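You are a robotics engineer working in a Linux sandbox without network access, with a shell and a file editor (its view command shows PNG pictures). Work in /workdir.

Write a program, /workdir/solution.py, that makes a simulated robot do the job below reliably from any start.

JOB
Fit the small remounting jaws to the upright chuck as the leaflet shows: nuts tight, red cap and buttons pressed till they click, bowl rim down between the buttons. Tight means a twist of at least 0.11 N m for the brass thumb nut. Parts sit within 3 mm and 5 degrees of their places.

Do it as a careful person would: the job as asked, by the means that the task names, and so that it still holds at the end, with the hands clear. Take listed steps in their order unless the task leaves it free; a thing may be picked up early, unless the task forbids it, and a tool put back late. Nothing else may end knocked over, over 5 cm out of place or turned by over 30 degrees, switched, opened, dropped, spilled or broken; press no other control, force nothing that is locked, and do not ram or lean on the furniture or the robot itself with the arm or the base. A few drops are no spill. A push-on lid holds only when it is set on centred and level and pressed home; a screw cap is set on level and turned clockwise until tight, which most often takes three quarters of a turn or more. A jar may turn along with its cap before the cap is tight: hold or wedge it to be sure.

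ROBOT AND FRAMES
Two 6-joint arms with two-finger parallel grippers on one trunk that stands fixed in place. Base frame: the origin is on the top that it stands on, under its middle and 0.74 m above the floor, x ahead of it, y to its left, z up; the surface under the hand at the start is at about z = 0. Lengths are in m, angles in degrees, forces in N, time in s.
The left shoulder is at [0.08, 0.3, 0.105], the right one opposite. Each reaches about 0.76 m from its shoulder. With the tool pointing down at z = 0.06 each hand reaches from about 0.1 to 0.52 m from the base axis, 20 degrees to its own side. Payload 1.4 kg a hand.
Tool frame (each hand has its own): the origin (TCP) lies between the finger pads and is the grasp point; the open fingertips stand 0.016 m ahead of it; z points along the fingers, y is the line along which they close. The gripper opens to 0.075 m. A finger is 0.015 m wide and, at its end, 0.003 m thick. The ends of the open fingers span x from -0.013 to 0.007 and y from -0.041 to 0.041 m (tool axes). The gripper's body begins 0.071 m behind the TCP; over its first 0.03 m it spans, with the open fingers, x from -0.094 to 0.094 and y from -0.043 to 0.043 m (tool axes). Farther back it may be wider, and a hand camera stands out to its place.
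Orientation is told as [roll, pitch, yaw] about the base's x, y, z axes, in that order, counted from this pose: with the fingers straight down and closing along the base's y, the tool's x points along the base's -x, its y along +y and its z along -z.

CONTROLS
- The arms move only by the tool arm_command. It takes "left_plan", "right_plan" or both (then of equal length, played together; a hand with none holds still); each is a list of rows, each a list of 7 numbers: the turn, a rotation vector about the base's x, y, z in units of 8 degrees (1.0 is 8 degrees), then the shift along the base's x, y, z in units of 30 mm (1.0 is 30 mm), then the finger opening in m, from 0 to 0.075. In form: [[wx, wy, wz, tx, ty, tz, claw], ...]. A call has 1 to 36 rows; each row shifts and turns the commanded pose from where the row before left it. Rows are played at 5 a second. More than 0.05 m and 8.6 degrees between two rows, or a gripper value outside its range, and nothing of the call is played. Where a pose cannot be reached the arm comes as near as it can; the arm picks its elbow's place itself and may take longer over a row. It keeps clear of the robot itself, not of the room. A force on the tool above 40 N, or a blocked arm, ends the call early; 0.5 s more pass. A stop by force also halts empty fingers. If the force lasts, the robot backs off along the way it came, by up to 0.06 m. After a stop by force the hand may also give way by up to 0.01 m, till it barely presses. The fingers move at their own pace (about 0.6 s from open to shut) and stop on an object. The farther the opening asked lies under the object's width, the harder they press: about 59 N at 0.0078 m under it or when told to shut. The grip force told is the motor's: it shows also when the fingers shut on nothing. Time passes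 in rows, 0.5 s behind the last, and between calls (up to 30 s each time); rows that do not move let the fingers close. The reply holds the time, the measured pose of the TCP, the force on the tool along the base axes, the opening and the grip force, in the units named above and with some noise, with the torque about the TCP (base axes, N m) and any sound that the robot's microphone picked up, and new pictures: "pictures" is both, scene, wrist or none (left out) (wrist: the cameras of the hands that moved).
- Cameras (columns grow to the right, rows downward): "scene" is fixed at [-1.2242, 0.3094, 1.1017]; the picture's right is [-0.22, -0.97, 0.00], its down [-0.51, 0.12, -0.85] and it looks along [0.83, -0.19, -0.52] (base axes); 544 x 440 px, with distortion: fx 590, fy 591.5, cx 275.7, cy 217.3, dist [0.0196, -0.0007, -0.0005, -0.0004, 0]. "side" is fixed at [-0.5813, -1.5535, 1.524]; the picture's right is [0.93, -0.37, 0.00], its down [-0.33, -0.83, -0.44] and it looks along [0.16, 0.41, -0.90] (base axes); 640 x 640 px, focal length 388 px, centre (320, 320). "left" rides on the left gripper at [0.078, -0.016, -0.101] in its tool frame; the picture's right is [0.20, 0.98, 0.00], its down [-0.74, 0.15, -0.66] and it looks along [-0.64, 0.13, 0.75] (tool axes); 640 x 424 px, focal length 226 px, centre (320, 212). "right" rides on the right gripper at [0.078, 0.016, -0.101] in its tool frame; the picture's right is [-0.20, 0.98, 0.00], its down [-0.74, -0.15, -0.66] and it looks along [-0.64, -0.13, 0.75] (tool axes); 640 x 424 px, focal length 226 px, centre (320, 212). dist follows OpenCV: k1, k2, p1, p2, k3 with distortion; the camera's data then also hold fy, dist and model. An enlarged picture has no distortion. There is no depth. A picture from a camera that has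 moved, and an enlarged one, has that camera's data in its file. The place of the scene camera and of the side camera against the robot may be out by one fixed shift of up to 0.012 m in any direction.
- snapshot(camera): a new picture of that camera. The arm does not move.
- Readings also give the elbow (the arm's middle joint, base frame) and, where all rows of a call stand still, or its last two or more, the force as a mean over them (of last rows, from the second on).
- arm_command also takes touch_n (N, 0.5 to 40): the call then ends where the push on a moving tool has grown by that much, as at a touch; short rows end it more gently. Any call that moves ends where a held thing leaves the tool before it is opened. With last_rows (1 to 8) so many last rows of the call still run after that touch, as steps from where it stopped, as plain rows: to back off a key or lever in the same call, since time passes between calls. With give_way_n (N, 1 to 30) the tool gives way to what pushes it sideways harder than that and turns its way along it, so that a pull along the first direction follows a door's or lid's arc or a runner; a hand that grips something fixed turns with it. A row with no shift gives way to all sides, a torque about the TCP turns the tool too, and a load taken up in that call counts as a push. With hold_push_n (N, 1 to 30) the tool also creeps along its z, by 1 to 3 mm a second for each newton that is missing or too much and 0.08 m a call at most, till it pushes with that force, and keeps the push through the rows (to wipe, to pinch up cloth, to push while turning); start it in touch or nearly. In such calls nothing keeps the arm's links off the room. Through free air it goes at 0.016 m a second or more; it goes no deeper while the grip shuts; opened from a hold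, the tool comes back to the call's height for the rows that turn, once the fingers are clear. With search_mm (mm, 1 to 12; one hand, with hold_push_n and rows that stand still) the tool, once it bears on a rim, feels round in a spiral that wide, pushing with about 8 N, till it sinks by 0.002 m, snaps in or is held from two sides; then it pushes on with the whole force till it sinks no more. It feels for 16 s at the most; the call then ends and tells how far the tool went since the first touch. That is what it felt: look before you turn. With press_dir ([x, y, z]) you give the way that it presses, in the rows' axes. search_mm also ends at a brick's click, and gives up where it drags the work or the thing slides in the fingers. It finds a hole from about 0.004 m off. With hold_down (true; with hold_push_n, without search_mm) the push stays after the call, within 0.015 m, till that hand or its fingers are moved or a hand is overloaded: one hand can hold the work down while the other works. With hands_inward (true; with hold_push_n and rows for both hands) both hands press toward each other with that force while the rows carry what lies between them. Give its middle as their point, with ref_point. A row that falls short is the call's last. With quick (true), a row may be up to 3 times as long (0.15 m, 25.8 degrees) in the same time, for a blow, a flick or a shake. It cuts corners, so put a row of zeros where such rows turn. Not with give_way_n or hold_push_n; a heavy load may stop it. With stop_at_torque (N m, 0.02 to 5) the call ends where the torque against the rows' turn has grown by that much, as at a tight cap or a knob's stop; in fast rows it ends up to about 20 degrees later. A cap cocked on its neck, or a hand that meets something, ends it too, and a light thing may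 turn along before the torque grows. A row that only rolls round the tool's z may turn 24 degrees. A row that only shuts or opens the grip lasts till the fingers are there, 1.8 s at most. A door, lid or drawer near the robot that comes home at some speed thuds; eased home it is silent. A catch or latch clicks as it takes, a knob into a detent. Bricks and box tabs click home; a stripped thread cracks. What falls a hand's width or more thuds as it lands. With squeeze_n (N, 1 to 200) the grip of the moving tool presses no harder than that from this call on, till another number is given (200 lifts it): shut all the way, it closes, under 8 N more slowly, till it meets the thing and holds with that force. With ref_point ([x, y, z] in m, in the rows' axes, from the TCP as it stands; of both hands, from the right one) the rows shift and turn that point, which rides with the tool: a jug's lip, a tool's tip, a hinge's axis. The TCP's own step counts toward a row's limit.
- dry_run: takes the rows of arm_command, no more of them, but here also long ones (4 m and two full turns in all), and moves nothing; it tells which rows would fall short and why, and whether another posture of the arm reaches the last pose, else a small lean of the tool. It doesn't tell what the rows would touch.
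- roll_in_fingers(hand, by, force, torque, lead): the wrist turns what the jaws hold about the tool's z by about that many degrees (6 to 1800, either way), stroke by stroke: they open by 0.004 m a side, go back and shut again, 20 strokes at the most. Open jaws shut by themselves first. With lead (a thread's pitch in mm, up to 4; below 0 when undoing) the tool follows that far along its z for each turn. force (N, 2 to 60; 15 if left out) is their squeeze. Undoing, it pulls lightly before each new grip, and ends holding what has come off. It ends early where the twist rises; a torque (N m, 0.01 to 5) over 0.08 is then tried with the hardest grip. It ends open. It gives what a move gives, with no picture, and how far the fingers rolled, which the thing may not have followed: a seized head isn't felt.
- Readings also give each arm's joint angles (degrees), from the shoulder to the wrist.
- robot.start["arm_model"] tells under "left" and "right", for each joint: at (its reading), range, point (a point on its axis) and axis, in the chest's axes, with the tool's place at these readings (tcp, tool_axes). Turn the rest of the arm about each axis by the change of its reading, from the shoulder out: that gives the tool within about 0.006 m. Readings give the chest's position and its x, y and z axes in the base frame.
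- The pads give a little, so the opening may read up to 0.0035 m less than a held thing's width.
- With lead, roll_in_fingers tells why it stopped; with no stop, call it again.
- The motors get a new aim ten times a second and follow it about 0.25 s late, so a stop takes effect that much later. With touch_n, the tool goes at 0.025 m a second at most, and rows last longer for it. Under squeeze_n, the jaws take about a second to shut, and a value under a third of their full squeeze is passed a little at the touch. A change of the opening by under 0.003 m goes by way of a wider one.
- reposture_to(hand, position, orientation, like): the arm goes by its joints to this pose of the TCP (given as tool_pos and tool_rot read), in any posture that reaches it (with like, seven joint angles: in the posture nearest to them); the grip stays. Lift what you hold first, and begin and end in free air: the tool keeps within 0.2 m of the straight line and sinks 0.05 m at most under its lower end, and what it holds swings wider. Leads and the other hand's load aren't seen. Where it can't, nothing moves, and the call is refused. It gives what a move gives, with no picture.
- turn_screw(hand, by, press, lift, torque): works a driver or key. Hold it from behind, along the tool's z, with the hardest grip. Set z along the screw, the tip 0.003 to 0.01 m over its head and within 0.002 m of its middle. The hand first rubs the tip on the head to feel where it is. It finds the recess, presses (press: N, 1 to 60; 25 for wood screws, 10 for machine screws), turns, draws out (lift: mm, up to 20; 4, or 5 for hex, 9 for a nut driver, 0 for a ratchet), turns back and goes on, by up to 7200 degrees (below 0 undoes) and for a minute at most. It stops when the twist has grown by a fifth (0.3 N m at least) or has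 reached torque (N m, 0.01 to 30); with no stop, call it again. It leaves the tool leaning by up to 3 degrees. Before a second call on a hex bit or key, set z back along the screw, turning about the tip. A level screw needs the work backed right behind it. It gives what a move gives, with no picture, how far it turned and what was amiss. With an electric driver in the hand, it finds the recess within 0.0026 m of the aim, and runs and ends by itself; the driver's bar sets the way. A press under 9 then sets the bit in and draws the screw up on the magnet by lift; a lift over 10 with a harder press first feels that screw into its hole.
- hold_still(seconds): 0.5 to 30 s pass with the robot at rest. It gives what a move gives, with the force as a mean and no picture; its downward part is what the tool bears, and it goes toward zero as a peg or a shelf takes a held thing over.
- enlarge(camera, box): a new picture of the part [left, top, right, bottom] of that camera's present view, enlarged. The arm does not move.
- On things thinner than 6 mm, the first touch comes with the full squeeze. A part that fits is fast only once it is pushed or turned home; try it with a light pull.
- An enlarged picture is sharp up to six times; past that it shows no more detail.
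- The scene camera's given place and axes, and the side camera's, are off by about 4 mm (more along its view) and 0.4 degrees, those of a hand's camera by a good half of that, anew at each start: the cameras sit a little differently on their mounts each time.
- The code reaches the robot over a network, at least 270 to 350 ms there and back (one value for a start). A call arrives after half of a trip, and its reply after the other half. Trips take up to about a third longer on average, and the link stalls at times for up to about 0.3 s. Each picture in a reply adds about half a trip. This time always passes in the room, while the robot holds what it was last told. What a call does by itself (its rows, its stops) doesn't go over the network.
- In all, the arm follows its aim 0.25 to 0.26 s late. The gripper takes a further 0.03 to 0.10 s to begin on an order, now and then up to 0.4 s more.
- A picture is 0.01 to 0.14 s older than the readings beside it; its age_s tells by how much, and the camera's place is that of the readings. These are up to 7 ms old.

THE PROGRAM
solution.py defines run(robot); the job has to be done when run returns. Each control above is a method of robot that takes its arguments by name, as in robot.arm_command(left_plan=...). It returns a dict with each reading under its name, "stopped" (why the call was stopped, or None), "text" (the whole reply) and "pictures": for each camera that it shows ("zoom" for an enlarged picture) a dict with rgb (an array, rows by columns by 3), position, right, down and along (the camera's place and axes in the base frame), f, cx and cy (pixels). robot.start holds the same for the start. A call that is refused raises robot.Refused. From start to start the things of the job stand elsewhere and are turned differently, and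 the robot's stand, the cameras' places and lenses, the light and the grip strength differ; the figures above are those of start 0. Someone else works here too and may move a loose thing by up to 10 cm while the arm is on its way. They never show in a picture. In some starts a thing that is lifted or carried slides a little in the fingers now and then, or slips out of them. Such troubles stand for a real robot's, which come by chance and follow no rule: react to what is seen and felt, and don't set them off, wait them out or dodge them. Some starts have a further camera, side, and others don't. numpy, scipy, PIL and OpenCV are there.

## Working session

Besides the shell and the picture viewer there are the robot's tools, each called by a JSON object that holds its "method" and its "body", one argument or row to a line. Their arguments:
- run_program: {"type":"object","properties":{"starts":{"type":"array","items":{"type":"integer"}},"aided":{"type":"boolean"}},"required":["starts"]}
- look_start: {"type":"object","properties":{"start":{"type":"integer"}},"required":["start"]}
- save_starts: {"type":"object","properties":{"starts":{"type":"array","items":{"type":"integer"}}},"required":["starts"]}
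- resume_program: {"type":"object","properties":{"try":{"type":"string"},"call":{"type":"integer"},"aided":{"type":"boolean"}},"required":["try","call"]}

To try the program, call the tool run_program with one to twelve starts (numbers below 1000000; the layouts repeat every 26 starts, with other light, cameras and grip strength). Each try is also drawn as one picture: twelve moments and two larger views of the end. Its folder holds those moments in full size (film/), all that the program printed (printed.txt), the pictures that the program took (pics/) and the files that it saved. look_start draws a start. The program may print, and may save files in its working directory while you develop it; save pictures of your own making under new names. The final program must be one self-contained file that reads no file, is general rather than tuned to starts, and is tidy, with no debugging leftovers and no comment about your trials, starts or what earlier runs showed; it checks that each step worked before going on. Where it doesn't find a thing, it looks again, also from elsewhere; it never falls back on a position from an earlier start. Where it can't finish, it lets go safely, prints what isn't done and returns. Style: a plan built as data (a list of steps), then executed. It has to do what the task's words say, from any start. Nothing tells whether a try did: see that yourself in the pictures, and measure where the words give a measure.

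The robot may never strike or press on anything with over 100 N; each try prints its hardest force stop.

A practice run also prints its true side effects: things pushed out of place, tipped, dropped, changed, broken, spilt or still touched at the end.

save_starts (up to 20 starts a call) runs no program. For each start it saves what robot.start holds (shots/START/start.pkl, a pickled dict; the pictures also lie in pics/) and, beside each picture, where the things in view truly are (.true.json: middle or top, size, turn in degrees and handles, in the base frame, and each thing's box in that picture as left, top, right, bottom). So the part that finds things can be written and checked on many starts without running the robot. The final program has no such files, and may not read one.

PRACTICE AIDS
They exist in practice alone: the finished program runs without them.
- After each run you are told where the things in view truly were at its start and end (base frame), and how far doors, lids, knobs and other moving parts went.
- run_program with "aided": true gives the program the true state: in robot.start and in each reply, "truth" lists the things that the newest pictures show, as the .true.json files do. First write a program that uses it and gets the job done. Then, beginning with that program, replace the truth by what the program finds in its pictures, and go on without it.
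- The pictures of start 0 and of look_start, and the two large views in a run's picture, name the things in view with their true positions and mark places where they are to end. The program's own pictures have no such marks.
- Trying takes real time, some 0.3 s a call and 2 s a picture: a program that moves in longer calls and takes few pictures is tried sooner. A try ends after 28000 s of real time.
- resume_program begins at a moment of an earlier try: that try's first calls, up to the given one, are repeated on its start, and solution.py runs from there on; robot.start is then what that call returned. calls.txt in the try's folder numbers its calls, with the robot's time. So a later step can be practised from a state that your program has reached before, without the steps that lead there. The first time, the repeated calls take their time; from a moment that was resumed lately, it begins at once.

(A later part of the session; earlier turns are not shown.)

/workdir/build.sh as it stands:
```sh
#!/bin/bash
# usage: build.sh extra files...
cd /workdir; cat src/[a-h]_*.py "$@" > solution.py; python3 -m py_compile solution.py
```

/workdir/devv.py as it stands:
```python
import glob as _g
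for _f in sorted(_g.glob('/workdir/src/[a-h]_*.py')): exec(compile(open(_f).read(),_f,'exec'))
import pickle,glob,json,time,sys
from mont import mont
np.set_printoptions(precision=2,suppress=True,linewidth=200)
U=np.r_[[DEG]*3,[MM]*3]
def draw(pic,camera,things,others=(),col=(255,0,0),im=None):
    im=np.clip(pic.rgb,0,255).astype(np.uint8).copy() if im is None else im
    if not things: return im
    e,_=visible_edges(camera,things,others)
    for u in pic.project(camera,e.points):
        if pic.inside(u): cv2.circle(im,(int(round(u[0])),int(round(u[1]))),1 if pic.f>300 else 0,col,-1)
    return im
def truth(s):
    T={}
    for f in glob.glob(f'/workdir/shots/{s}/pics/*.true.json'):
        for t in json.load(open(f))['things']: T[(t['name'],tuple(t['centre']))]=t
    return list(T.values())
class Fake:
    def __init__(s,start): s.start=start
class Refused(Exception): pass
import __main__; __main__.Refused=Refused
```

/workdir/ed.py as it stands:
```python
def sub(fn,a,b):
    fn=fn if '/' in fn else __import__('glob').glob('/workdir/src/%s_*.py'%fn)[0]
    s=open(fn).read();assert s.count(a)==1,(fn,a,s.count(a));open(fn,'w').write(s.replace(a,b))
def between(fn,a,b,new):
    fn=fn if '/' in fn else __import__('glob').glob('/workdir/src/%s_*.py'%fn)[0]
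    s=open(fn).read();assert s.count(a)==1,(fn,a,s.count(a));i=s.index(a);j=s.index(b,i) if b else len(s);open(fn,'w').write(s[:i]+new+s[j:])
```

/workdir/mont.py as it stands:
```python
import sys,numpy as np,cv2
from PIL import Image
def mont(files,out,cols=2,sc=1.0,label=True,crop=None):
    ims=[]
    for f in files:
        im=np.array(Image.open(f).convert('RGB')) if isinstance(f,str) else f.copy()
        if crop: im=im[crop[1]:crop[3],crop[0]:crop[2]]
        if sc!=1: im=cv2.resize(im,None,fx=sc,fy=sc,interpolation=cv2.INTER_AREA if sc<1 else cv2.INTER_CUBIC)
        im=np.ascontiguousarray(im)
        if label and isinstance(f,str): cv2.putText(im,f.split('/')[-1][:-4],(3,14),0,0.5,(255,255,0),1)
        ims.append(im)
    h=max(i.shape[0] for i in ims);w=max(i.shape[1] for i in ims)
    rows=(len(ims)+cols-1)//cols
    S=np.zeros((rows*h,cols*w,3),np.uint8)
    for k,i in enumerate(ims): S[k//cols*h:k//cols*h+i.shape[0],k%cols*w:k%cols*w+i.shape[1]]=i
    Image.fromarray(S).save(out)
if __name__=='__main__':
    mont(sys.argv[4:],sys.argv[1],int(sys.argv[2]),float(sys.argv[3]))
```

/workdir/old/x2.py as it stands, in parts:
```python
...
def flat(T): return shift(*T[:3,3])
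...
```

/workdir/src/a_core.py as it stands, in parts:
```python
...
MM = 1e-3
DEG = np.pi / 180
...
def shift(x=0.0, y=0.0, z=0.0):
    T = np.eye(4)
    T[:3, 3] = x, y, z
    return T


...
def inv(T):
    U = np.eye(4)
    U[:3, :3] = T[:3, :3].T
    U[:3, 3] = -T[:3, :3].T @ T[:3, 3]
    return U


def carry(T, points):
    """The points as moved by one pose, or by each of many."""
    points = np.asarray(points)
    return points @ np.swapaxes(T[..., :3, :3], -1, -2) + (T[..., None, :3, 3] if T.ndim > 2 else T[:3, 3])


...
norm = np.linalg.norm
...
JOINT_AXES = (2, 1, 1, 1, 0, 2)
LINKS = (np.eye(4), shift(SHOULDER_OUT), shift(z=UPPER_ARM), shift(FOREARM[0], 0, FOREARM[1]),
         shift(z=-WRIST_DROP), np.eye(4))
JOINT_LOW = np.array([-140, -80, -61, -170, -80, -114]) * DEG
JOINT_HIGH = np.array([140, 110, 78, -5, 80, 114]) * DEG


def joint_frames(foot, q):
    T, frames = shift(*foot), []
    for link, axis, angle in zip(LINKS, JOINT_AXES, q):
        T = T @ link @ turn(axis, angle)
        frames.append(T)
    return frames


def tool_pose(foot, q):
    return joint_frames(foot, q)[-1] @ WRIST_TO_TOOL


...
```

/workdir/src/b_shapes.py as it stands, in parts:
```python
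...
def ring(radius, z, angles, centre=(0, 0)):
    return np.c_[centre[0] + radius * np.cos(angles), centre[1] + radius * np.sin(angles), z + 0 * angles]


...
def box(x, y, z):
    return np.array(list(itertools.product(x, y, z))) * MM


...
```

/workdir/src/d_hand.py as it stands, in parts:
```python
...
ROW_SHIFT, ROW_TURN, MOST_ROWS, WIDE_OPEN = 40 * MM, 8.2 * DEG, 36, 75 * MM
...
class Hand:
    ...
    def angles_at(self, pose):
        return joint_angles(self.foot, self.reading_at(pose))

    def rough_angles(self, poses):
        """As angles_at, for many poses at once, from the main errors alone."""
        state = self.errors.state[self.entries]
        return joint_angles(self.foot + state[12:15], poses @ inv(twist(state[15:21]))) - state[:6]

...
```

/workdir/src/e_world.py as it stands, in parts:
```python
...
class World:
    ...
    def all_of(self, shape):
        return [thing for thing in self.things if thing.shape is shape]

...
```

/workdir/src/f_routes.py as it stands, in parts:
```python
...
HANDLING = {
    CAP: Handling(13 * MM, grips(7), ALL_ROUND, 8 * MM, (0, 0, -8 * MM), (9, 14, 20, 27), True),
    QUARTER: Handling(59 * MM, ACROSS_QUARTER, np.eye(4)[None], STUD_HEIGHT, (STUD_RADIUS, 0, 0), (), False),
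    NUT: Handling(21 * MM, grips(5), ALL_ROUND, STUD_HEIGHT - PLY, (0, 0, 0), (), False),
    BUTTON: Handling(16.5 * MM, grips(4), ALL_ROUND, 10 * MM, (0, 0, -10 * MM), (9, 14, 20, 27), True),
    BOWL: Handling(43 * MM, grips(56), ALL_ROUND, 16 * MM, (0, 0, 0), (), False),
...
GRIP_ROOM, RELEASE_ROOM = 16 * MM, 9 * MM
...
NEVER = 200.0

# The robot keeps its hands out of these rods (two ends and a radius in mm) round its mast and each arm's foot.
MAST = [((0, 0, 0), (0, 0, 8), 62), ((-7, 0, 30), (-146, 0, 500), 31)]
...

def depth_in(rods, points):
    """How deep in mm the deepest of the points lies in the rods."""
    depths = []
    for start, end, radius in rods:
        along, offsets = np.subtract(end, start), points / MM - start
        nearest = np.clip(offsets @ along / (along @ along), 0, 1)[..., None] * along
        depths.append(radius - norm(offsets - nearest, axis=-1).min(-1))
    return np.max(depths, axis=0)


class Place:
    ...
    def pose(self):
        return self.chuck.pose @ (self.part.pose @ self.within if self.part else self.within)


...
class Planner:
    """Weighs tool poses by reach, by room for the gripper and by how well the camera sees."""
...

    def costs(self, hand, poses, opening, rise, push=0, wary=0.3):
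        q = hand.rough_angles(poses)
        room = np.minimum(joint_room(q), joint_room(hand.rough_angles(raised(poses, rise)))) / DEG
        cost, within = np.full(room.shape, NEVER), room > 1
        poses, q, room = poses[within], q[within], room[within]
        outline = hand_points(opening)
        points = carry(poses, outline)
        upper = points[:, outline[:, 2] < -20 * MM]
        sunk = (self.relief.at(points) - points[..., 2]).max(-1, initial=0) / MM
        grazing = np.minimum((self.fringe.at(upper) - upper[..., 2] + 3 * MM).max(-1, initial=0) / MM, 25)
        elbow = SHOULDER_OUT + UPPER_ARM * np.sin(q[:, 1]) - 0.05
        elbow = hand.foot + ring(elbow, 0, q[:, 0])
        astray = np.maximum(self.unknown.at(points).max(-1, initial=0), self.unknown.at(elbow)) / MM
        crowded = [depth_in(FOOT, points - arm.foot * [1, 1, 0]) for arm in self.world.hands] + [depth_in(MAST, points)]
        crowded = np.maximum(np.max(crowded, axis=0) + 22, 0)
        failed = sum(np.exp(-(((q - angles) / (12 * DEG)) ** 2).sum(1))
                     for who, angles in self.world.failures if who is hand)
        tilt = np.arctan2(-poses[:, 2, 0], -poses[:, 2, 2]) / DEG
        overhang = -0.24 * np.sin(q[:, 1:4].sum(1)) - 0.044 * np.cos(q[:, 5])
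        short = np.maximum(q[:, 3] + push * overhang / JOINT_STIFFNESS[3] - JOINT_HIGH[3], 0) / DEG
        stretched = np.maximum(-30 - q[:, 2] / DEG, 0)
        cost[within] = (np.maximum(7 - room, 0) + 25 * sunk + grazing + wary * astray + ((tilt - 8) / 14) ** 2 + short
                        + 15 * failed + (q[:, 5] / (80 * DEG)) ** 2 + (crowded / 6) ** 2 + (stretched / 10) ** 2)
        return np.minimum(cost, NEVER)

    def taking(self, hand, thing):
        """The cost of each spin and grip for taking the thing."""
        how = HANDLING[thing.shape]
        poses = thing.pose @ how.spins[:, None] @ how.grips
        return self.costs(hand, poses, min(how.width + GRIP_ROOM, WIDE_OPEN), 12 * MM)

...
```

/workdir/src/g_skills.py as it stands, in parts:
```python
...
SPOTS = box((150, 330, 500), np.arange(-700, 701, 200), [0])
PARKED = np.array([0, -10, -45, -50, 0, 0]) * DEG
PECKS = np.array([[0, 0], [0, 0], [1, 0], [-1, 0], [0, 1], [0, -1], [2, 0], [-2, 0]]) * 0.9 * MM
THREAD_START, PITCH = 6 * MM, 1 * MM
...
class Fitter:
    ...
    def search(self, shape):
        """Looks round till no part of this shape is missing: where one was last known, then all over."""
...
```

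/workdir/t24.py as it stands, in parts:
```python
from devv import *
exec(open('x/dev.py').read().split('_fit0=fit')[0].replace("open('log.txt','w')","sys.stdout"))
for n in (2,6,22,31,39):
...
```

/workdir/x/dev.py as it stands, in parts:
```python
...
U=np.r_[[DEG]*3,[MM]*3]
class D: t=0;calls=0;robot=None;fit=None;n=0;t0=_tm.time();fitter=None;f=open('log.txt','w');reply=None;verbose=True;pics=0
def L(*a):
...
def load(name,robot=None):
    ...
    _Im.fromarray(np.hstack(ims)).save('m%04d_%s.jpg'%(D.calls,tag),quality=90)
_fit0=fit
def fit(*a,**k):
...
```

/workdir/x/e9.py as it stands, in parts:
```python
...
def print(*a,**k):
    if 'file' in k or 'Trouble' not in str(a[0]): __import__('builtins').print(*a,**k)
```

```bash
cd /workdir && cat > t30.py <<'E'
from devv import *
import re,collections
from scipy.optimize import minimize
S=[]
for fn in glob.glob('runs/030_*/probe.pkl'):
    out,foot,lfoot=pickle.load(open(fn,'rb'));S+=out
X=[]
for T,q,claw,n,t in S:
    m=re.search(r'would fall short: row ([\d, ]+) \(row \d+: (.*?);',t)
    if not m: y=0
    else:
        rows=[int(v) for v in m[1].split(',')]
        y=0 if n not in rows else (1 if 'meet' in m[2] else None)
        if y==1 and 'another posture' in t: y=None
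    if y is not None: X.append((T,q,claw,y))
A=np.array
def core(c):
    f=np.linspace([[-4,-5,3],[-46,8,-40]],[[-4,15,-62],[-75,19,-78]],5).reshape(-1,3)+[0,c/MM/2,0]
    return np.vstack([f,f*[1,-1,1],box((-11,-82),(-30,0,30),[-75])/MM,[85,18,-114]])*MM
P=A([carry(T,core(c)) for T,q,c,y in X])/MM;Y=A([x[3] for x in X]);Q=A([x[1] for x in X])
def seg(P,a,b):
    a,b=A(a,float),A(b,float);d=b-a;o=P-a[...,None,:];t=np.clip((o*d[...,None,:]).sum(-1)/((d*d).sum(-1)[...,None]+1e-9),0,1);return norm(o-t[...,None]*d[...,None,:],axis=-1).min(-1)
def arm(f,q):
    g=f*[1,1,0]/MM;out=ring(1,0*q[:,0],q[:,0]);sh=g+out*20+[0,0,105];d=out*np.sin(q[:,1:2])+A([0,0,1])*np.cos(q[:,1:2])
    return [57-seg(P,g+[0,-67,41],g+[0,67,41]),60-seg(P,sh,sh+d*264),72-seg(P,g,g+[0,0,110])]
base=np.max(arm(foot,Q)+arm(lfoot,PARKED[None]),0)
def model(v): return np.max([base,v[0]-seg(P,[0,0,0],[0,0,abs(v[1])+1]),v[2]-seg(P,[v[3],0,30],[v[4],0,500])],0)
def loss(v):
    d=model(v)/3;return np.logaddexp(0,np.where(Y==1,-d,d)).clip(0,4).sum()
r=minimize(loss,[72,15,45,-7,-146],method='Powell',options=dict(xtol=.05,ftol=.003));print(r.x,r.fun)
d=model(r.x)
for nm,sel in (('all',d==d),('mast',d>base)):
    print(nm,[(lo,int((sel&(d>=lo)&(d<lo+5)).sum()),round(float(Y[sel&(d>=lo)&(d<lo+5)].mean()),2)) for lo in range(-30,30,5) if (sel&(d>=lo)&(d<lo+5)).any()])
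for i in np.flatnonzero((Y==1)&(d<-10))[:12]: print((X[i][0][:3,3]/MM).round(),(Q[i]/DEG).round(),round(d[i]),X[i][2])
E
python3 t30.py
```

```text
[  67.83   23.75   55.79    4.73 -185.92] 156.63230490571243
all [(-30, 72, 0.0), (-25, 91, 0.01), (-20, 71, 0.0), (-15, 105, 0.0), (-10, 95, 0.03), (-5, 73, 0.3), (0, 76, 0.68), (5, 102, 0.9), (10, 101, 0.98), (15, 82, 1.0), (20, 89, 1.0), (25, 63, 1.0)]
mast [(-30, 16, 0.0), (-25, 16, 0.0), (-20, 19, 0.0), (-15, 29, 0.0), (-10, 20, 0.1), (-5, 22, 0.27), (0, 16, 0.75), (5, 31, 0.9), (10, 17, 1.0), (15, 15, 1.0), (20, 15, 1.0), (25, 9, 1.0)]
[-14. 170.  10.] [107.  45. -19. -27.  -8. 104.] -32 0.075
[ -8. 186.  24.] [105.  48. -29. -25. -36. -79.] -22 0.035
```

```bash
cd /workdir && python3 - <<'E'
from ed import *
sub('a','''    T = np.eye(4)
    T[j, j] = T[k, k] = c
    T[k, j], T[j, k] = s, -s
''','''    T = np.eye(4) + np.zeros(np.shape(angle) + (1, 1))
    T[..., j, j] = T[..., k, k] = c
    T[..., k, j], T[..., j, k] = s, -s
''')
sub('a','zip(LINKS, JOINT_AXES, q):','zip(LINKS, JOINT_AXES, np.moveaxis(q, -1, 0)):')
sub('a','''JOINT_HIGH = np.array([140, 110, 78, -5, 80, 114]) * DEG
''','''JOINT_HIGH = np.array([140, 110, 78, -5, 80, 114]) * DEG
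PARKED = np.array([0, -10, -45, -50, 0, 0]) * DEG
''')
sub('g','''PARKED = np.array([0, -10, -45, -50, 0, 0]) * DEG
''','')
between('f','# The robot keeps its hands out','def depth_in','''# The robot keeps points inside its fingers, palms and cameras out of these rods (two ends
# and a radius), which lie round its mast and round each arm's foot and upper arm. All in mm.
FINGER_CORE = np.linspace([[-4, -5, 3], [-46, 8, -40]], [[-4, 15, -62], [-75, 19, -78]], 5).reshape(-1, 3)
PALM_CORE, CAMERA_CORE = box((-11, -82), (-30, 0, 30), [-75]), box([0], [0], [-15])
MAST_RODS = [((0, 0, 0), (0, 0, 25), 68), ((5, 0, 30), (-186, 0, 500), 56)]
FOOT_RODS = [((0, -67, 41), (0, 67, 41), 57), ((0, 0, 0), (0, 0, 110), 72)]
ARM_RODS = [((0, 0, 0), (0, 0, 264), 60)]


''')
sub('f','''    def costs(self, hand, poses, opening,''','''    def crowding(self, hand, q, opening):
        """How deep in mm the hand at these joint angles is in the room that the robot keeps round itself."""
        finger = FINGER_CORE * MM + [0, opening / 2, 0]
        core = np.vstack([finger, finger * [1, -1, 1], PALM_CORE, carry(hand.mount, CAMERA_CORE)])
        points = carry(tool_pose(hand.foot, q), core)
        depths = [depth_in(MAST_RODS, points)]
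        for arm in self.world.hands:
            shoulder = joint_frames(arm.foot, q if arm is hand else PARKED)[1]
            depths += [depth_in(FOOT_RODS, points - arm.foot * [1, 1, 0]),
                       depth_in(ARM_RODS, carry(np.linalg.inv(shoulder), points))]
        return np.max(depths, axis=0)

    def costs(self, hand, poses, opening,''')
between('f','        crowded = [depth_in','        failed =','''        crowded = np.maximum(self.crowding(hand, q, opening) + 20, 0)
''')
sub('f','(crowded / 6) ** 2','(crowded / 4) ** 2')
E
sed -n 28,56p src/f_routes.py
cat > t31.py <<'E'
from devv import *
exec(open('x/dev.py').read().split('_fit0=fit')[0].replace("open('log.txt','w')","sys.stdout"))
f=load('runs/'+sys.argv[1]);w=f.world;w.failures=[]
for h in w.hands: h.both=w.hands
shape=globals()[sys.argv[2]];how=HANDLING[shape];P=Planner(w)
for t in w.all_of(shape):
    print((t.centre/MM).round())
    for h in w.hands:
        c=P.taking(h,t);poses=t.pose@how.spins[:,None]@how.grips
        for i in np.argsort(c,axis=None)[:6]:
            T=poses.reshape(-1,4,4)[i];q=h.rough_angles(T[None]);q2=h.angles_at(T)[None];op=min(how.width+GRIP_ROOM,WIDE_OPEN)
            if c.flat[i]<NEVER: print('  ',h.name,round(c.flat[i]),(q[0]/DEG).round(),P.crowding(h,q,op).round(),P.crowding(h,q2,op).round())
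E
python3 t31.py 042_start117/trouble0218.pkl NUT; python3 t31.py 039_start20/$(ls runs/039_start20 | grep step_quarter) QUARTER | head -40
```

```text
FIRST_TURN, STROKE_STEP = ALL_ROUND[:-7:-1], 7.5 * DEG
ALL_LEANS = ALL_ROUND[:, None] @ np.array([turn(1, -tilt * DEG) @ DOWN for tilt in range(-35, 46, 5)])
SHOVE, SHUT = 55 * MM, 4 * MM
NEVER = 200.0

# The robot keeps points inside its fingers, palms and cameras out of these rods (two ends
# and a radius), which lie round its mast and round each arm's foot and upper arm. All in mm.
FINGER_CORE = np.linspace([[-4, -5, 3], [-46, 8, -40]], [[-4, 15, -62], [-75, 19, -78]], 5).reshape(-1, 3)
PALM_CORE, CAMERA_CORE = box((-11, -82), (-30, 0, 30), [-75]), box([0], [0], [-15])
MAST_RODS = [((0, 0, 0), (0, 0, 25), 68), ((5, 0, 30), (-186, 0, 500), 56)]
FOOT_RODS = [((0, -67, 41), (0, 67, 41), 57), ((0, 0, 0), (0, 0, 110), 72)]
ARM_RODS = [((0, 0, 0), (0, 0, 264), 60)]


def depth_in(rods, points):
    """How deep in mm the deepest of the points lies in the rods."""
    depths = []
    for start, end, radius in rods:
        along, offsets = np.subtract(end, start), points / MM - start
        nearest = np.clip(offsets @ along / (along @ along), 0, 1)[..., None] * along
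        depths.append(radius - norm(offsets - nearest, axis=-1).min(-1))
    return np.max(depths, axis=0)


class Place:
    """Where a part is to go: a pose on the chuck, or on a part that is fitted to it."""

    def __init__(self, pose, chuck, part=None):
        self.within, self.chuck, self.part = pose, chuck, part
[169. 274.  25.]
   left 3 [  2. -21.  53. -25.  -1.  29.] [-15.] [-15.]
   left 3 [  6. -10.  48. -22.  -5.  24.] [-25.] [-25.]
   left 4 [ 12. -13.  51. -23.  -7.  33.] [-15.] [-16.]
   left 6 [-38. -15.  52. -23.  10. -35.] [-12.] [-13.]
   left 7 [ -0.  -8.  47. -22.  -3.  16.] [-12.] [-12.]
   left 10 [ -3. -19.  52. -25.  -0.  19.] [-8.] [-8.]
   right 44 [ 81.  52. -38. -50.  -2.  -7.] [5.] [5.]
   right 45 [ 76.  47. -28. -59.  20.  21.] [4.] [3.]
   right 49 [ 79.  45. -23. -65.   9.   7.] [6.] [6.]
   right 51 [ 81.  44. -22. -66.  -3.  -6.] [7.] [5.]
   right 53 [ 75.  54. -40. -47.  29.  36.] [-1.] [-1.]
   right 59 [ 79.  52. -39. -49.   7.   7.] [10.] [8.]
[388. 127.   6.]
   left 0 [-27.  25.   9. -40.   1. -34.] [-159.] [-159.]
   left 0 [-25.  19.  16. -47.  -3. -36.] [-164.] [-165.]
   left 0 [-28.  26.   7. -39.   0. -43.] [-174.] [-174.]
   left 0 [-26.  21.  13. -45.  -5. -45.] [-182.] [-182.]
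   left 1 [-32.  28.   4. -37.  -1. -61.] [-209.] [-210.]
   left 1 [-29.  25.   8. -41.  -7. -64.] [-220.] [-220.]
   right 1 [ 51.  48. -29. -40.   2.   7.] [-201.] [-201.]
   right 1 [ 51.  51. -36. -37.   5.  16.] [-192.] [-192.]
   right 2 [ 50.  40. -15. -54.   3.   7.] [-236.] [-236.]
   right 2 [ 50.  43. -21. -51.   7.  16.] [-232.] [-233.]
   right 3 [ 50.  53. -39. -38.  16.  37.] [-219.] [-219.]
   right 4 [ 49.  37.  -8. -64.  10.  16.] [-247.] [-247.]
[ 344. -392.    6.]
   right 0 [-21.  20.  14. -41.  -1.  -7.] [-143.] [-143.]
   right 0 [-22.  18.  17. -42.  -2. -17.] [-147.] [-147.]
   right 0 [-21.  14.  22. -50.  -2.  -7.] [-143.] [-144.]
   right 0 [-20.  12.  24. -50.  -4. -17.] [-146.] [-147.]
   right 0 [-21.  13.  23. -43.  -3. -39.] [-169.] [-169.]
   right 0 [-19.   8.  29. -48.  -8. -41.] [-169.] [-170.]
[ 137. -407.    6.]
   right 3 [-45.   6.  37. -30.  -1.   3.] [-26.] [-26.]
   right 4 [-41.   3.  40. -31.  -3.  10.] [-15.] [-15.]
   right 6 [-45.  -5.  44. -37.  -1.   3.] [-11.] [-11.]
   right 9 [-35.  -4.  48. -32.  -7.  25.] [-10.] [-10.]
   right 18 [-31. -15.  55. -32. -11.  42.] [-7.] [-6.]
   right 20 [-39. -15.  53. -35.  -3.  29.] [-6.] [-6.]
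[ 155. -220.    6.]
   left 13 [-80.  56. -42. -34.  23.  44.] [-8.] [-11.]
   left 20 [-82.  49. -29. -45.  29.  44.] [-4.] [-6.]
   left 22 [-84.  45. -19. -56.  35.  43.] [-4.] [-4.]
   left 43 [-82.  58. -46. -27.  27.  56.] [5.] [-0.]
   left 50 [-76.  52. -33. -37. -35. -68.] [-3.] [-0.]
   left 56 [-84.  52. -35. -36.  33.  56.] [9.] [6.]
   right 0 [ 27. -22.  55. -39.  -4. -47.] [-36.] [-36.]
   right 0 [ 23. -21.  55. -39.  -4. -53.] [-38.] [-37.]
   right 1 [ 29. -25.  57. -40. -11. -59.] [-33.] [-32.]
   right 1 [ 30. -15.  52. -36.   2. -28.] [-39.] [-39.]
   right 1 [ 16. -13.  51. -37.   3. -45.] [-45.] [-45.]
   right 3 [ 26.  -4.  47. -32.   6. -24.] [-42.] [-42.]
```

```bash
cd /workdir && awk '/PICK/{buf=""} {buf=buf"\n"$0} /TROUBLE a button doesn/{print buf; exit}' runs/042_start114/log.txt | grep -v "hold \|look . chuck" | cut -c1-150 | head -90
```

```text
1196.2 #613 PICK left button [329. 214.  21.] lean 0 tilt 12 q [-17.   3.  31. -49.   1.   1.] real 2545
1203.0 #616   look l board True q1.00 n75 [ 0.12  0.03 -0.07 -0.56  0.06  0.15]
1203.0 #616   look l button True q1.00 n44 [ 0.02  0.01  0.   -0.35 -0.19 -0.1 ]
1205.7 #617   steer miss [-0.03  0.41  0.29 -1.73  0.15 -0.67] want [-0.25  1.99  4.84 -6.41  0.02  0.29] dq [ 0.04  0.04  0.1   0.24 -0.09  0.31] lea
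1207.1 #619   look l button True q1.00 n18 [-0.   -0.   -0.02 -0.14 -0.29  0.08]
1209.5 #620   held [ 0.03 -0.29  0.33 -1.39  0.16 -0.82] op 0.0162
1209.5 #620 PUT left [260. -96.  85.]
1216.3 #623   measure quarter True q0.92 n117 [-0.    0.03 -0.03 -0.06 -0.03  0.06]
1216.3 #623   aim tip [-0.57  0.54 29.24] lean 0.2
1218.8 #625   measure quarter True q0.94 n109 [-0.    0.04 -0.05 -0.06  0.    0.1 ]
1218.8 #625   aim tip [ 0.19 -0.81 14.17] lean 0.2
1220.7 #626   steer miss [ 0.43 -0.1   0.07 -1.64  1.07  1.21] want [0.   0.   0.   0.15 0.06 0.  ] dq [-0.11 -0.07 -0.3   0.49  0.22  0.19] lead [ 0.
1220.7 #627   measure quarter True q0.99 n116 [-0.03  0.02  0.02  0.13 -0.03 -0.04]
1220.7 #627   aim tip [-0.38  0.84 16.4 ] lean 0.6
1222.8 #628   steer miss [-0.15 -0.28  0.07 -0.83 -1.07  2.52] want [ 0.    0.    0.   -0.22 -0.02  0.  ] dq [-0.02 -0.05 -0.14 -0.19 -0.04  0.04] lea
1222.8 #629   measure quarter True q0.93 n113 [-0.    0.02  0.04  0.04  0.    0.03]
1222.8 #629   aim tip [ 0.71 -1.16 17.36] lean 0.2
1224.8 #630   steer miss [ 0.04 -0.11 -0.03 -1.44 -0.25  3.51] want [ 0.    0.    0.    0.26 -0.03  0.  ] dq [-0.04  0.06 -0.33  0.22 -0.07 -0.07] lea
1224.8 #631   measure quarter True q0.94 n114 [-0.01  0.02 -0.04 -0.02 -0.    0.05]
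1224.8 #631   aim tip [ 0.21 -0.32 18.27] lean 0.2
1228.9 #633   press 3 F [1.64, -2.8, 8.52] off [-0.73  0.18  0.7  -1.66  8.7 ]
1231.6 #636   measure quarter True q0.94 n113 [-0.02  0.01 -0.   -0.01  0.01  0.03]
1231.6 #636   aim tip [ 1.07 -2.94 14.49] lean 0.4
1233.5 #637   steer miss [ 0.45 -0.06 -0.07 -1.18  1.24  1.23] want [0.   0.   0.   0.63 0.13 0.  ] dq [-0.02  0.02 -0.16 -0.1   0.02  0.01] lead [-0.
1233.5 #638   measure quarter True q0.94 n110 [-0.    0.03 -0.04  0.   -0.01  0.07]
1233.5 #638   aim tip [ 0.44 -1.26 14.53] lean 0.3
1235.5 #639   steer miss [ 0.51  0.06 -0.07 -1.34  1.4   0.96] want [0.   0.   0.   0.25 0.06 0.  ] dq [-0.01  0.02 -0.05 -0.13 -0.05  0.01] lead [-0.
1235.5 #640   measure quarter True q0.95 n110 [-0.01  0.02  0.03  0.02 -0.01  0.03]
1235.5 #640   aim tip [ 0.28 -0.86 14.48] lean 0.3
1237.4 #641   steer miss [ 0.51  0.1  -0.05 -1.28  1.54  0.91] want [0.   0.   0.   0.16 0.04 0.  ] dq [ 0.01 -0.03  0.05 -0.18 -0.05 -0.01] lead [-0.
1237.4 #642   measure quarter True q0.97 n114 [-0.01  0.01  0.02  0.02 -0.01  0.03]
1237.4 #642   aim tip [ 0.33 -0.86 14.44] lean 0.2
1239.4 #643   steer miss [ 1.07  0.31  0.06 -2.35  3.39 -1.68] want [0.   0.   0.   0.17 0.03 0.  ] dq [-0.05 -0.06  0.69 -0.2   0.06  0.13] lead [ 0.
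1239.4 #644   measure quarter True q0.97 n102 [-0.01  0.01  0.03  0.02  0.05  0.02]
1239.4 #644   aim tip [-0.82  1.51 11.73] lean 1.1
1243.6 #646   press 3 F [1.26, -2.74, 9.15] off [-0.14  0.29 -1.94  2.01  8.61]
1246.3 #649   measure quarter True q0.94 n108 [-0.02  0.   -0.03  0.02 -0.04  0.  ]
1246.3 #649   aim tip [-0.03  1.55 16.31] lean 0.4
1248.2 #650   steer miss [-0.67 -0.15  0.02  1.05 -3.86 -3.09] want [ 0.    0.    0.   -0.51 -0.2   0.  ] dq [-0.06  0.08  0.68 -0.95  0.05  0.07] lea
1248.2 #651   measure quarter True q0.98 n115 [-0.01 -0.    0.   -0.04  0.04  0.03]
1248.2 #651   aim tip [ 1.43 -1.75 12.7 ] lean 0.9
1250.2 #652   steer miss [ 0.1   0.42  0.04 -1.28 -0.16 -2.84] want [ 0.    0.    0.    0.26 -0.13  0.  ] dq [-0.05 -0.04 -0.03  0.73 -0.07  0.02] lea
1250.2 #653   measure quarter True q0.93 n100 [ 0.    0.    0.06  0.04 -0.03 -0.  ]
1250.2 #653   aim tip [-0.98  1.99 13.23] lean 0.5
1252.2 #654   steer miss [-0.62 -0.14  0.11  1.02 -3.28 -2.46] want [ 0.    0.    0.   -0.68 -0.02  0.  ] dq [-0.02 -0.02  0.02 -0.24  0.14  0.04] lea
1252.2 #655   measure quarter True q0.93 n109 [-0.02  0.   -0.02 -0.07  0.03  0.04]
1252.2 #655   aim tip [ 0.89 -1.79 13.07] lean 1.1
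1254.2 #656   steer miss [-0.01  0.25  0.08 -0.   -0.48 -2.98] want [0.   0.   0.   0.21 0.02 0.  ] dq [ 0.08  0.02 -0.01  0.48 -0.07 -0.09] lead [-0.
1254.2 #657   measure quarter True q0.94 n102 [-0.01 -0.01  0.01 -0.02 -0.05 -0.01]
1254.2 #657   aim tip [-0.58  1.06 12.91] lean 0.1
1258.3 #659   press 3 F [1.34, -2.41, 8.38] off [-0.16  0.11 -1.72  1.43  8.53]
1260.9 #662   measure quarter True q0.97 n116 [-0.02 -0.01 -0.01  0.03 -0.02 -0.03]
1260.9 #662   aim tip [ 0.43 -1.04 16.36] lean 0.8
1262.8 #663   steer miss [ 0.17  0.08  0.01 -0.45  0.54  0.62] want [0.   0.   0.   0.4  0.03 0.  ] dq [-0.01  0.   -0.07 -0.13 -0.01 -0.  ] lead [-0.
1262.8 #664   measure quarter True q0.96 n112 [-0.01 -0.01 -0.02 -0.03  0.03  0.01]
1262.8 #664   aim tip [-0.16  0.04 16.42] lean 0.3
1264.8 #665   steer miss [ 0.37  0.19  0.02 -0.69  1.46  0.53] want [0.   0.   0.   0.14 0.03 0.  ] dq [ 0.02 -0.01 -0.    0.07 -0.02 -0.03] lead [-0.
1264.8 #666   measure quarter True q0.95 n110 [-0.01 -0.    0.    0.   -0.02  0.01]
1264.8 #666   aim tip [-0.57  0.88 16.4 ] lean 0.3
1268.8 #668   press 3 F [0.07, -0.45, 7.85] off [-0.19  0.2  -1.39  1.33  8.55]
1271.5 #671   measure quarter True q0.95 n111 [-0.01 -0.    0.02  0.02  0.01 -0.02]
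1271.5 #671   aim tip [ 0.48 -0.44 15.47] lean 0.1
1273.4 #672   steer miss [ 0.45 -0.14  0.14 -0.04  1.5  -0.21] want [0.  0.  0.  0.1 0.2 0. ] dq [-0.09 -0.    0.17  0.1   0.16  0.08] lead [ 0.04  0.
1273.4 #673   measure quarter True q0.93 n106 [ 0.01 -0.01  0.02 -0.04  0.1   0.04]
1273.4 #673   aim tip [ 0.49  1.81 14.29] lean 0.7
1275.4 #674   steer miss [ 0.06 -0.11  0.15  0.43 -0.3  -0.18] want [ 0.    0.    0.   -0.31 -0.11  0.  ] dq [-0.06  0.11 -0.28  0.09 -0.01  0.07] lea
1275.4 #675   measure quarter False q0.26 n30 [ 0.01 -0.02  0.09 -0.1   0.18 -0.  ]
1275.4 #675   aim tip [ 1.39 -0.18 14.68] lean 0.4
1277.3 #676   steer miss [ 0.45  0.09  0.08  0.25  1.84 -0.36] want [ 0.    0.    0.    0.15 -0.07  0.  ] dq [ 0.03 -0.06  0.14  0.18 -0.02 -0.14] lea
1277.3 #677   measure quarter False q0.26 n29 [ 0.   -0.01  0.02 -0.12  0.1   0.  ]
1277.3 #677   aim tip [ 0.2   2.05 14.46] lean 0.9
1279.3 #678   steer miss [0.4  0.06 0.19 0.3  1.53 0.17] want [ 0.    0.    0.   -0.39 -0.07  0.  ] dq [ 0.    0.05 -0.22  0.45  0.08  0.1 ] lead [-0.
1279.3 #679   measure quarter False q0.25 n29 [ 0.01 -0.01  0.08 -0.09  0.13 -0.  ]
1279.3 #679   aim tip [ 0.52  1.23 15.15] lean 0.3
1283.4 #681   press 3 F [1.55, -1.3, 8.67] off [-0.36 -0.1  -0.84  1.46  8.67]
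1286.0 #684   measure quarter False q0.24 n28 [ 0.01 -0.01  0.06 -0.09  0.12 -0.  ]
1286.0 #684   aim tip [ 1.01 -1.03 16.  ] lean 0.2
1288.0 #685   steer miss [ 0.55  0.59 -0.13 -1.55  1.87  0.33] want [ 0.    0.    0.    0.26 -0.39  0.  ] dq [-0.01  0.17 -0.25  0.55  0.03 -0.11] lea
1288.0 #686   measure quarter False q0.24 n27 [-0.   -0.01 -0.01 -0.12  0.1   0.01]
1288.0 #686   aim tip [-1.54  1.41 15.4 ] lean 1.0
1290.0 #687   steer miss [ 0.12  0.65 -0.01 -1.47  0.63  0.06] want [ 0.    0.    0.   -0.44 -0.06  0.  ] dq [ 0.02 -0.12  0.19 -0.02 -0.16  0.09] lea
1290.0 #688   measure quarter False q0.24 n28 [ 0.01 -0.02  0.05 -0.13  0.13  0.  ]
1290.0 #688   aim tip [-1.43 -0.37 15.34] lean 0.7
1292.0 #689   steer miss [ 0.23  0.45 -0.   -1.38  0.52 -0.12] want [ 0.    0.    0.   -0.1   0.16  0.  ] dq [-0.06  0.03 -0.02  0.07  0.05  0.06] lea
1292.0 #690   measure quarter False q0.24 n28 [ 0.01 -0.01  0.05 -0.06  0.14 -0.  ]
1292.0 #690   aim tip [-1.54 -0.47 15.25] lean 1.0
1294.0 #691   steer miss [ 0.2   0.51 -0.05 -1.03  0.63 -0.03] want [ 0.    0.    0.   -0.09  0.2   0.  ] dq [ 0.09  0.01 -0.05  0.12 -0.22 -0.08] lea
1294.0 #692   measure quarter False q0.26 n30 [-0.   -0.01 -0.01 -0.1   0.12  0.01]
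1294.0 #692   aim tip [-1.43 -0.59 15.3 ] lean 0.7
```

```bash
cd /workdir && cat > pecks.py <<'E'
import sys,glob,re,collections
C=collections.defaultdict(collections.Counter);bad=[]
for fn in sorted(glob.glob(f'runs/{sys.argv[1]}_*/log.txt')):
    shape=None;n=0
    for l in open(fn):
        if ' PICK ' in l: shape=l.split()[4]
        if ' PUT ' in l: n=0;at=l.split()[1]
        if ' press 3 ' in l: n+=1
        if 'put ->' in l or 'TROUBLE' in l and n:
            C[shape][n]+=1
            if n>2: bad.append((fn[5:-8],shape,at,n))
            n=0
for k,v in C.items(): print(k,sorted(v.items()))
print(bad)
E
python3 pecks.py 042; python3 pecks.py 037
```

```text
cap [(1, 12)]
quarter [(1, 47), (2, 1)]
nut [(1, 50)]
button [(1, 74), (2, 10), (3, 4), (8, 1)]
bowl [(1, 11)]
[('042_start114', 'button', '#620', 8), ('042_start114', 'button', '#763', 3), ('042_start116', 'button', '#630', 3), ('042_start116', 'button', '#681', 3), ('042_start121', 'button', '#636', 3)]
cap [(1, 11), (2, 1)]
quarter [(0, 1), (1, 45), (2, 1), (5, 1), (7, 1)]
nut [(1, 44)]
button [(1, 71), (2, 10), (3, 4), (4, 2), (8, 2)]
bowl [(1, 11)]
[('037_start100', 'button', '#644', 3), ('037_start102', 'button', '#654', 8), ('037_start102', 'button', '#761', 3), ('037_start103', 'quarter', '#97', 5), ('037_start104', 'button', '#630', 8), ('037_start105', 'button', '#588', 3), ('037_start105', 'button', '#658', 4), ('037_start107', 'quarter', '#127', 7), ('037_start109', 'button', '#664', 3), ('037_start110', 'button', '#758', 4)]
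```

```bash
cd /workdir && export OMP_NUM_THREADS=1; (timeout 550 python3 t13.py 037_start100 037_start101 037_start102 037_start103 037_start104 037_start105 037_start106 037_start107 037_start108 037_start109 037_start110 037_start111 039_start20 > /tmp/a.txt 2>&1 &  timeout 550 python3 t13.py 042_start112 042_start113 042_start114 042_start115 042_start116 042_start117 042_start118 042_start119 042_start120 042_start121 042_start122 042_start123 028_start21 > /tmp/b.txt 2>&1; wait); cat /tmp/a.txt /tmp/b.txt | python3 -c "
import sys,re
for l in sys.stdin:
    c=[(m[0]) for m in re.finditer(r'[LR]-?\d+(o-?\d+)?\((\d+),(-?\d+)\)\*?',l) if int(m[2])>3 or int(m[3])>6 or int(m[3])<0]
    print(l[:28],c,min(map(int,re.findall(r'/(\d+)\]',l)),default=None),l.split()[-1],'FAIL' in l)
"
```

```text
037_start100 [ 0.34 -0.06]   [] 232 5s False
037_start101 [0.34 0.04]  ca [] 232 5s False
037_start102 [ 0.35 -0.16]   ['L41(5,5)'] 232 5s False
037_start103 [ 0.34 -0.1 ]   [] 232 5s False
037_start104 [ 0.35 -0.15]   ['L41(5,5)'] 232 5s False
037_start105 [ 0.34 -0.16]   ['L41(5,5)'] 232 5s False
037_start106 [ 0.31 -0.15]   [] 232 5s False
037_start107 [ 0.29 -0.11]   ['L20o26(5,0)'] 232 5s False
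037_start108 [ 0.36 -0.15]   ['L41(5,5)'] 232 5s False
037_start109 [ 0.35 -0.16]   ['L41(5,5)'] 232 4s False
037_start110 [ 0.34 -0.06]   [] 232 5s False
037_start111 [ 0.34 -0.06]   [] 187 5s False
039_start20 [ 0.34 -0.17]  c ['R-15o0(8,4)', 'L41(5,5)'] 232 5s False
042_start112 [ 0.35 -0.16]   ['L41(5,5)'] 232 4s False
042_start113 [ 0.35 -0.16]   ['L41(5,5)'] 232 4s False
042_start114 [ 0.33 -0.07]   [] 232 5s False
042_start115 [ 0.34 -0.06]   ['R5o2(8,0)'] 232 5s False
042_start116 [ 0.34 -0.05]   [] 210 5s False
042_start117 [ 0.25 -0.06]   ['L5(14,0)'] 232 5s False
042_start118 [ 0.36 -0.06]   [] 172 5s False
042_start119 [ 0.35 -0.16]   ['L41(5,5)'] 232 5s False
042_start120 [0.34 0.24]  ca ['L41(6,5)'] 232 4s False
042_start121 [ 0.36 -0.16]   ['R-5o1(4,1)', 'L41(5,5)'] 232 5s False
042_start122 [0.34 0.04]  ca ['L5o-21(5,0)'] 187 4s False
042_start123 [ 0.35 -0.17]   ['L41(5,5)'] 232 5s False
028_start21 [ 0.3 -0.1]  cap ['L34o27(8,3)'] 232 5s False
```

```bash
cd /workdir && ./build.sh && python3 tidy.py; rm -rf src_old_044; cp -r src src_old_044; ./build.sh x/dev.py
```

```text
1882 lines
```

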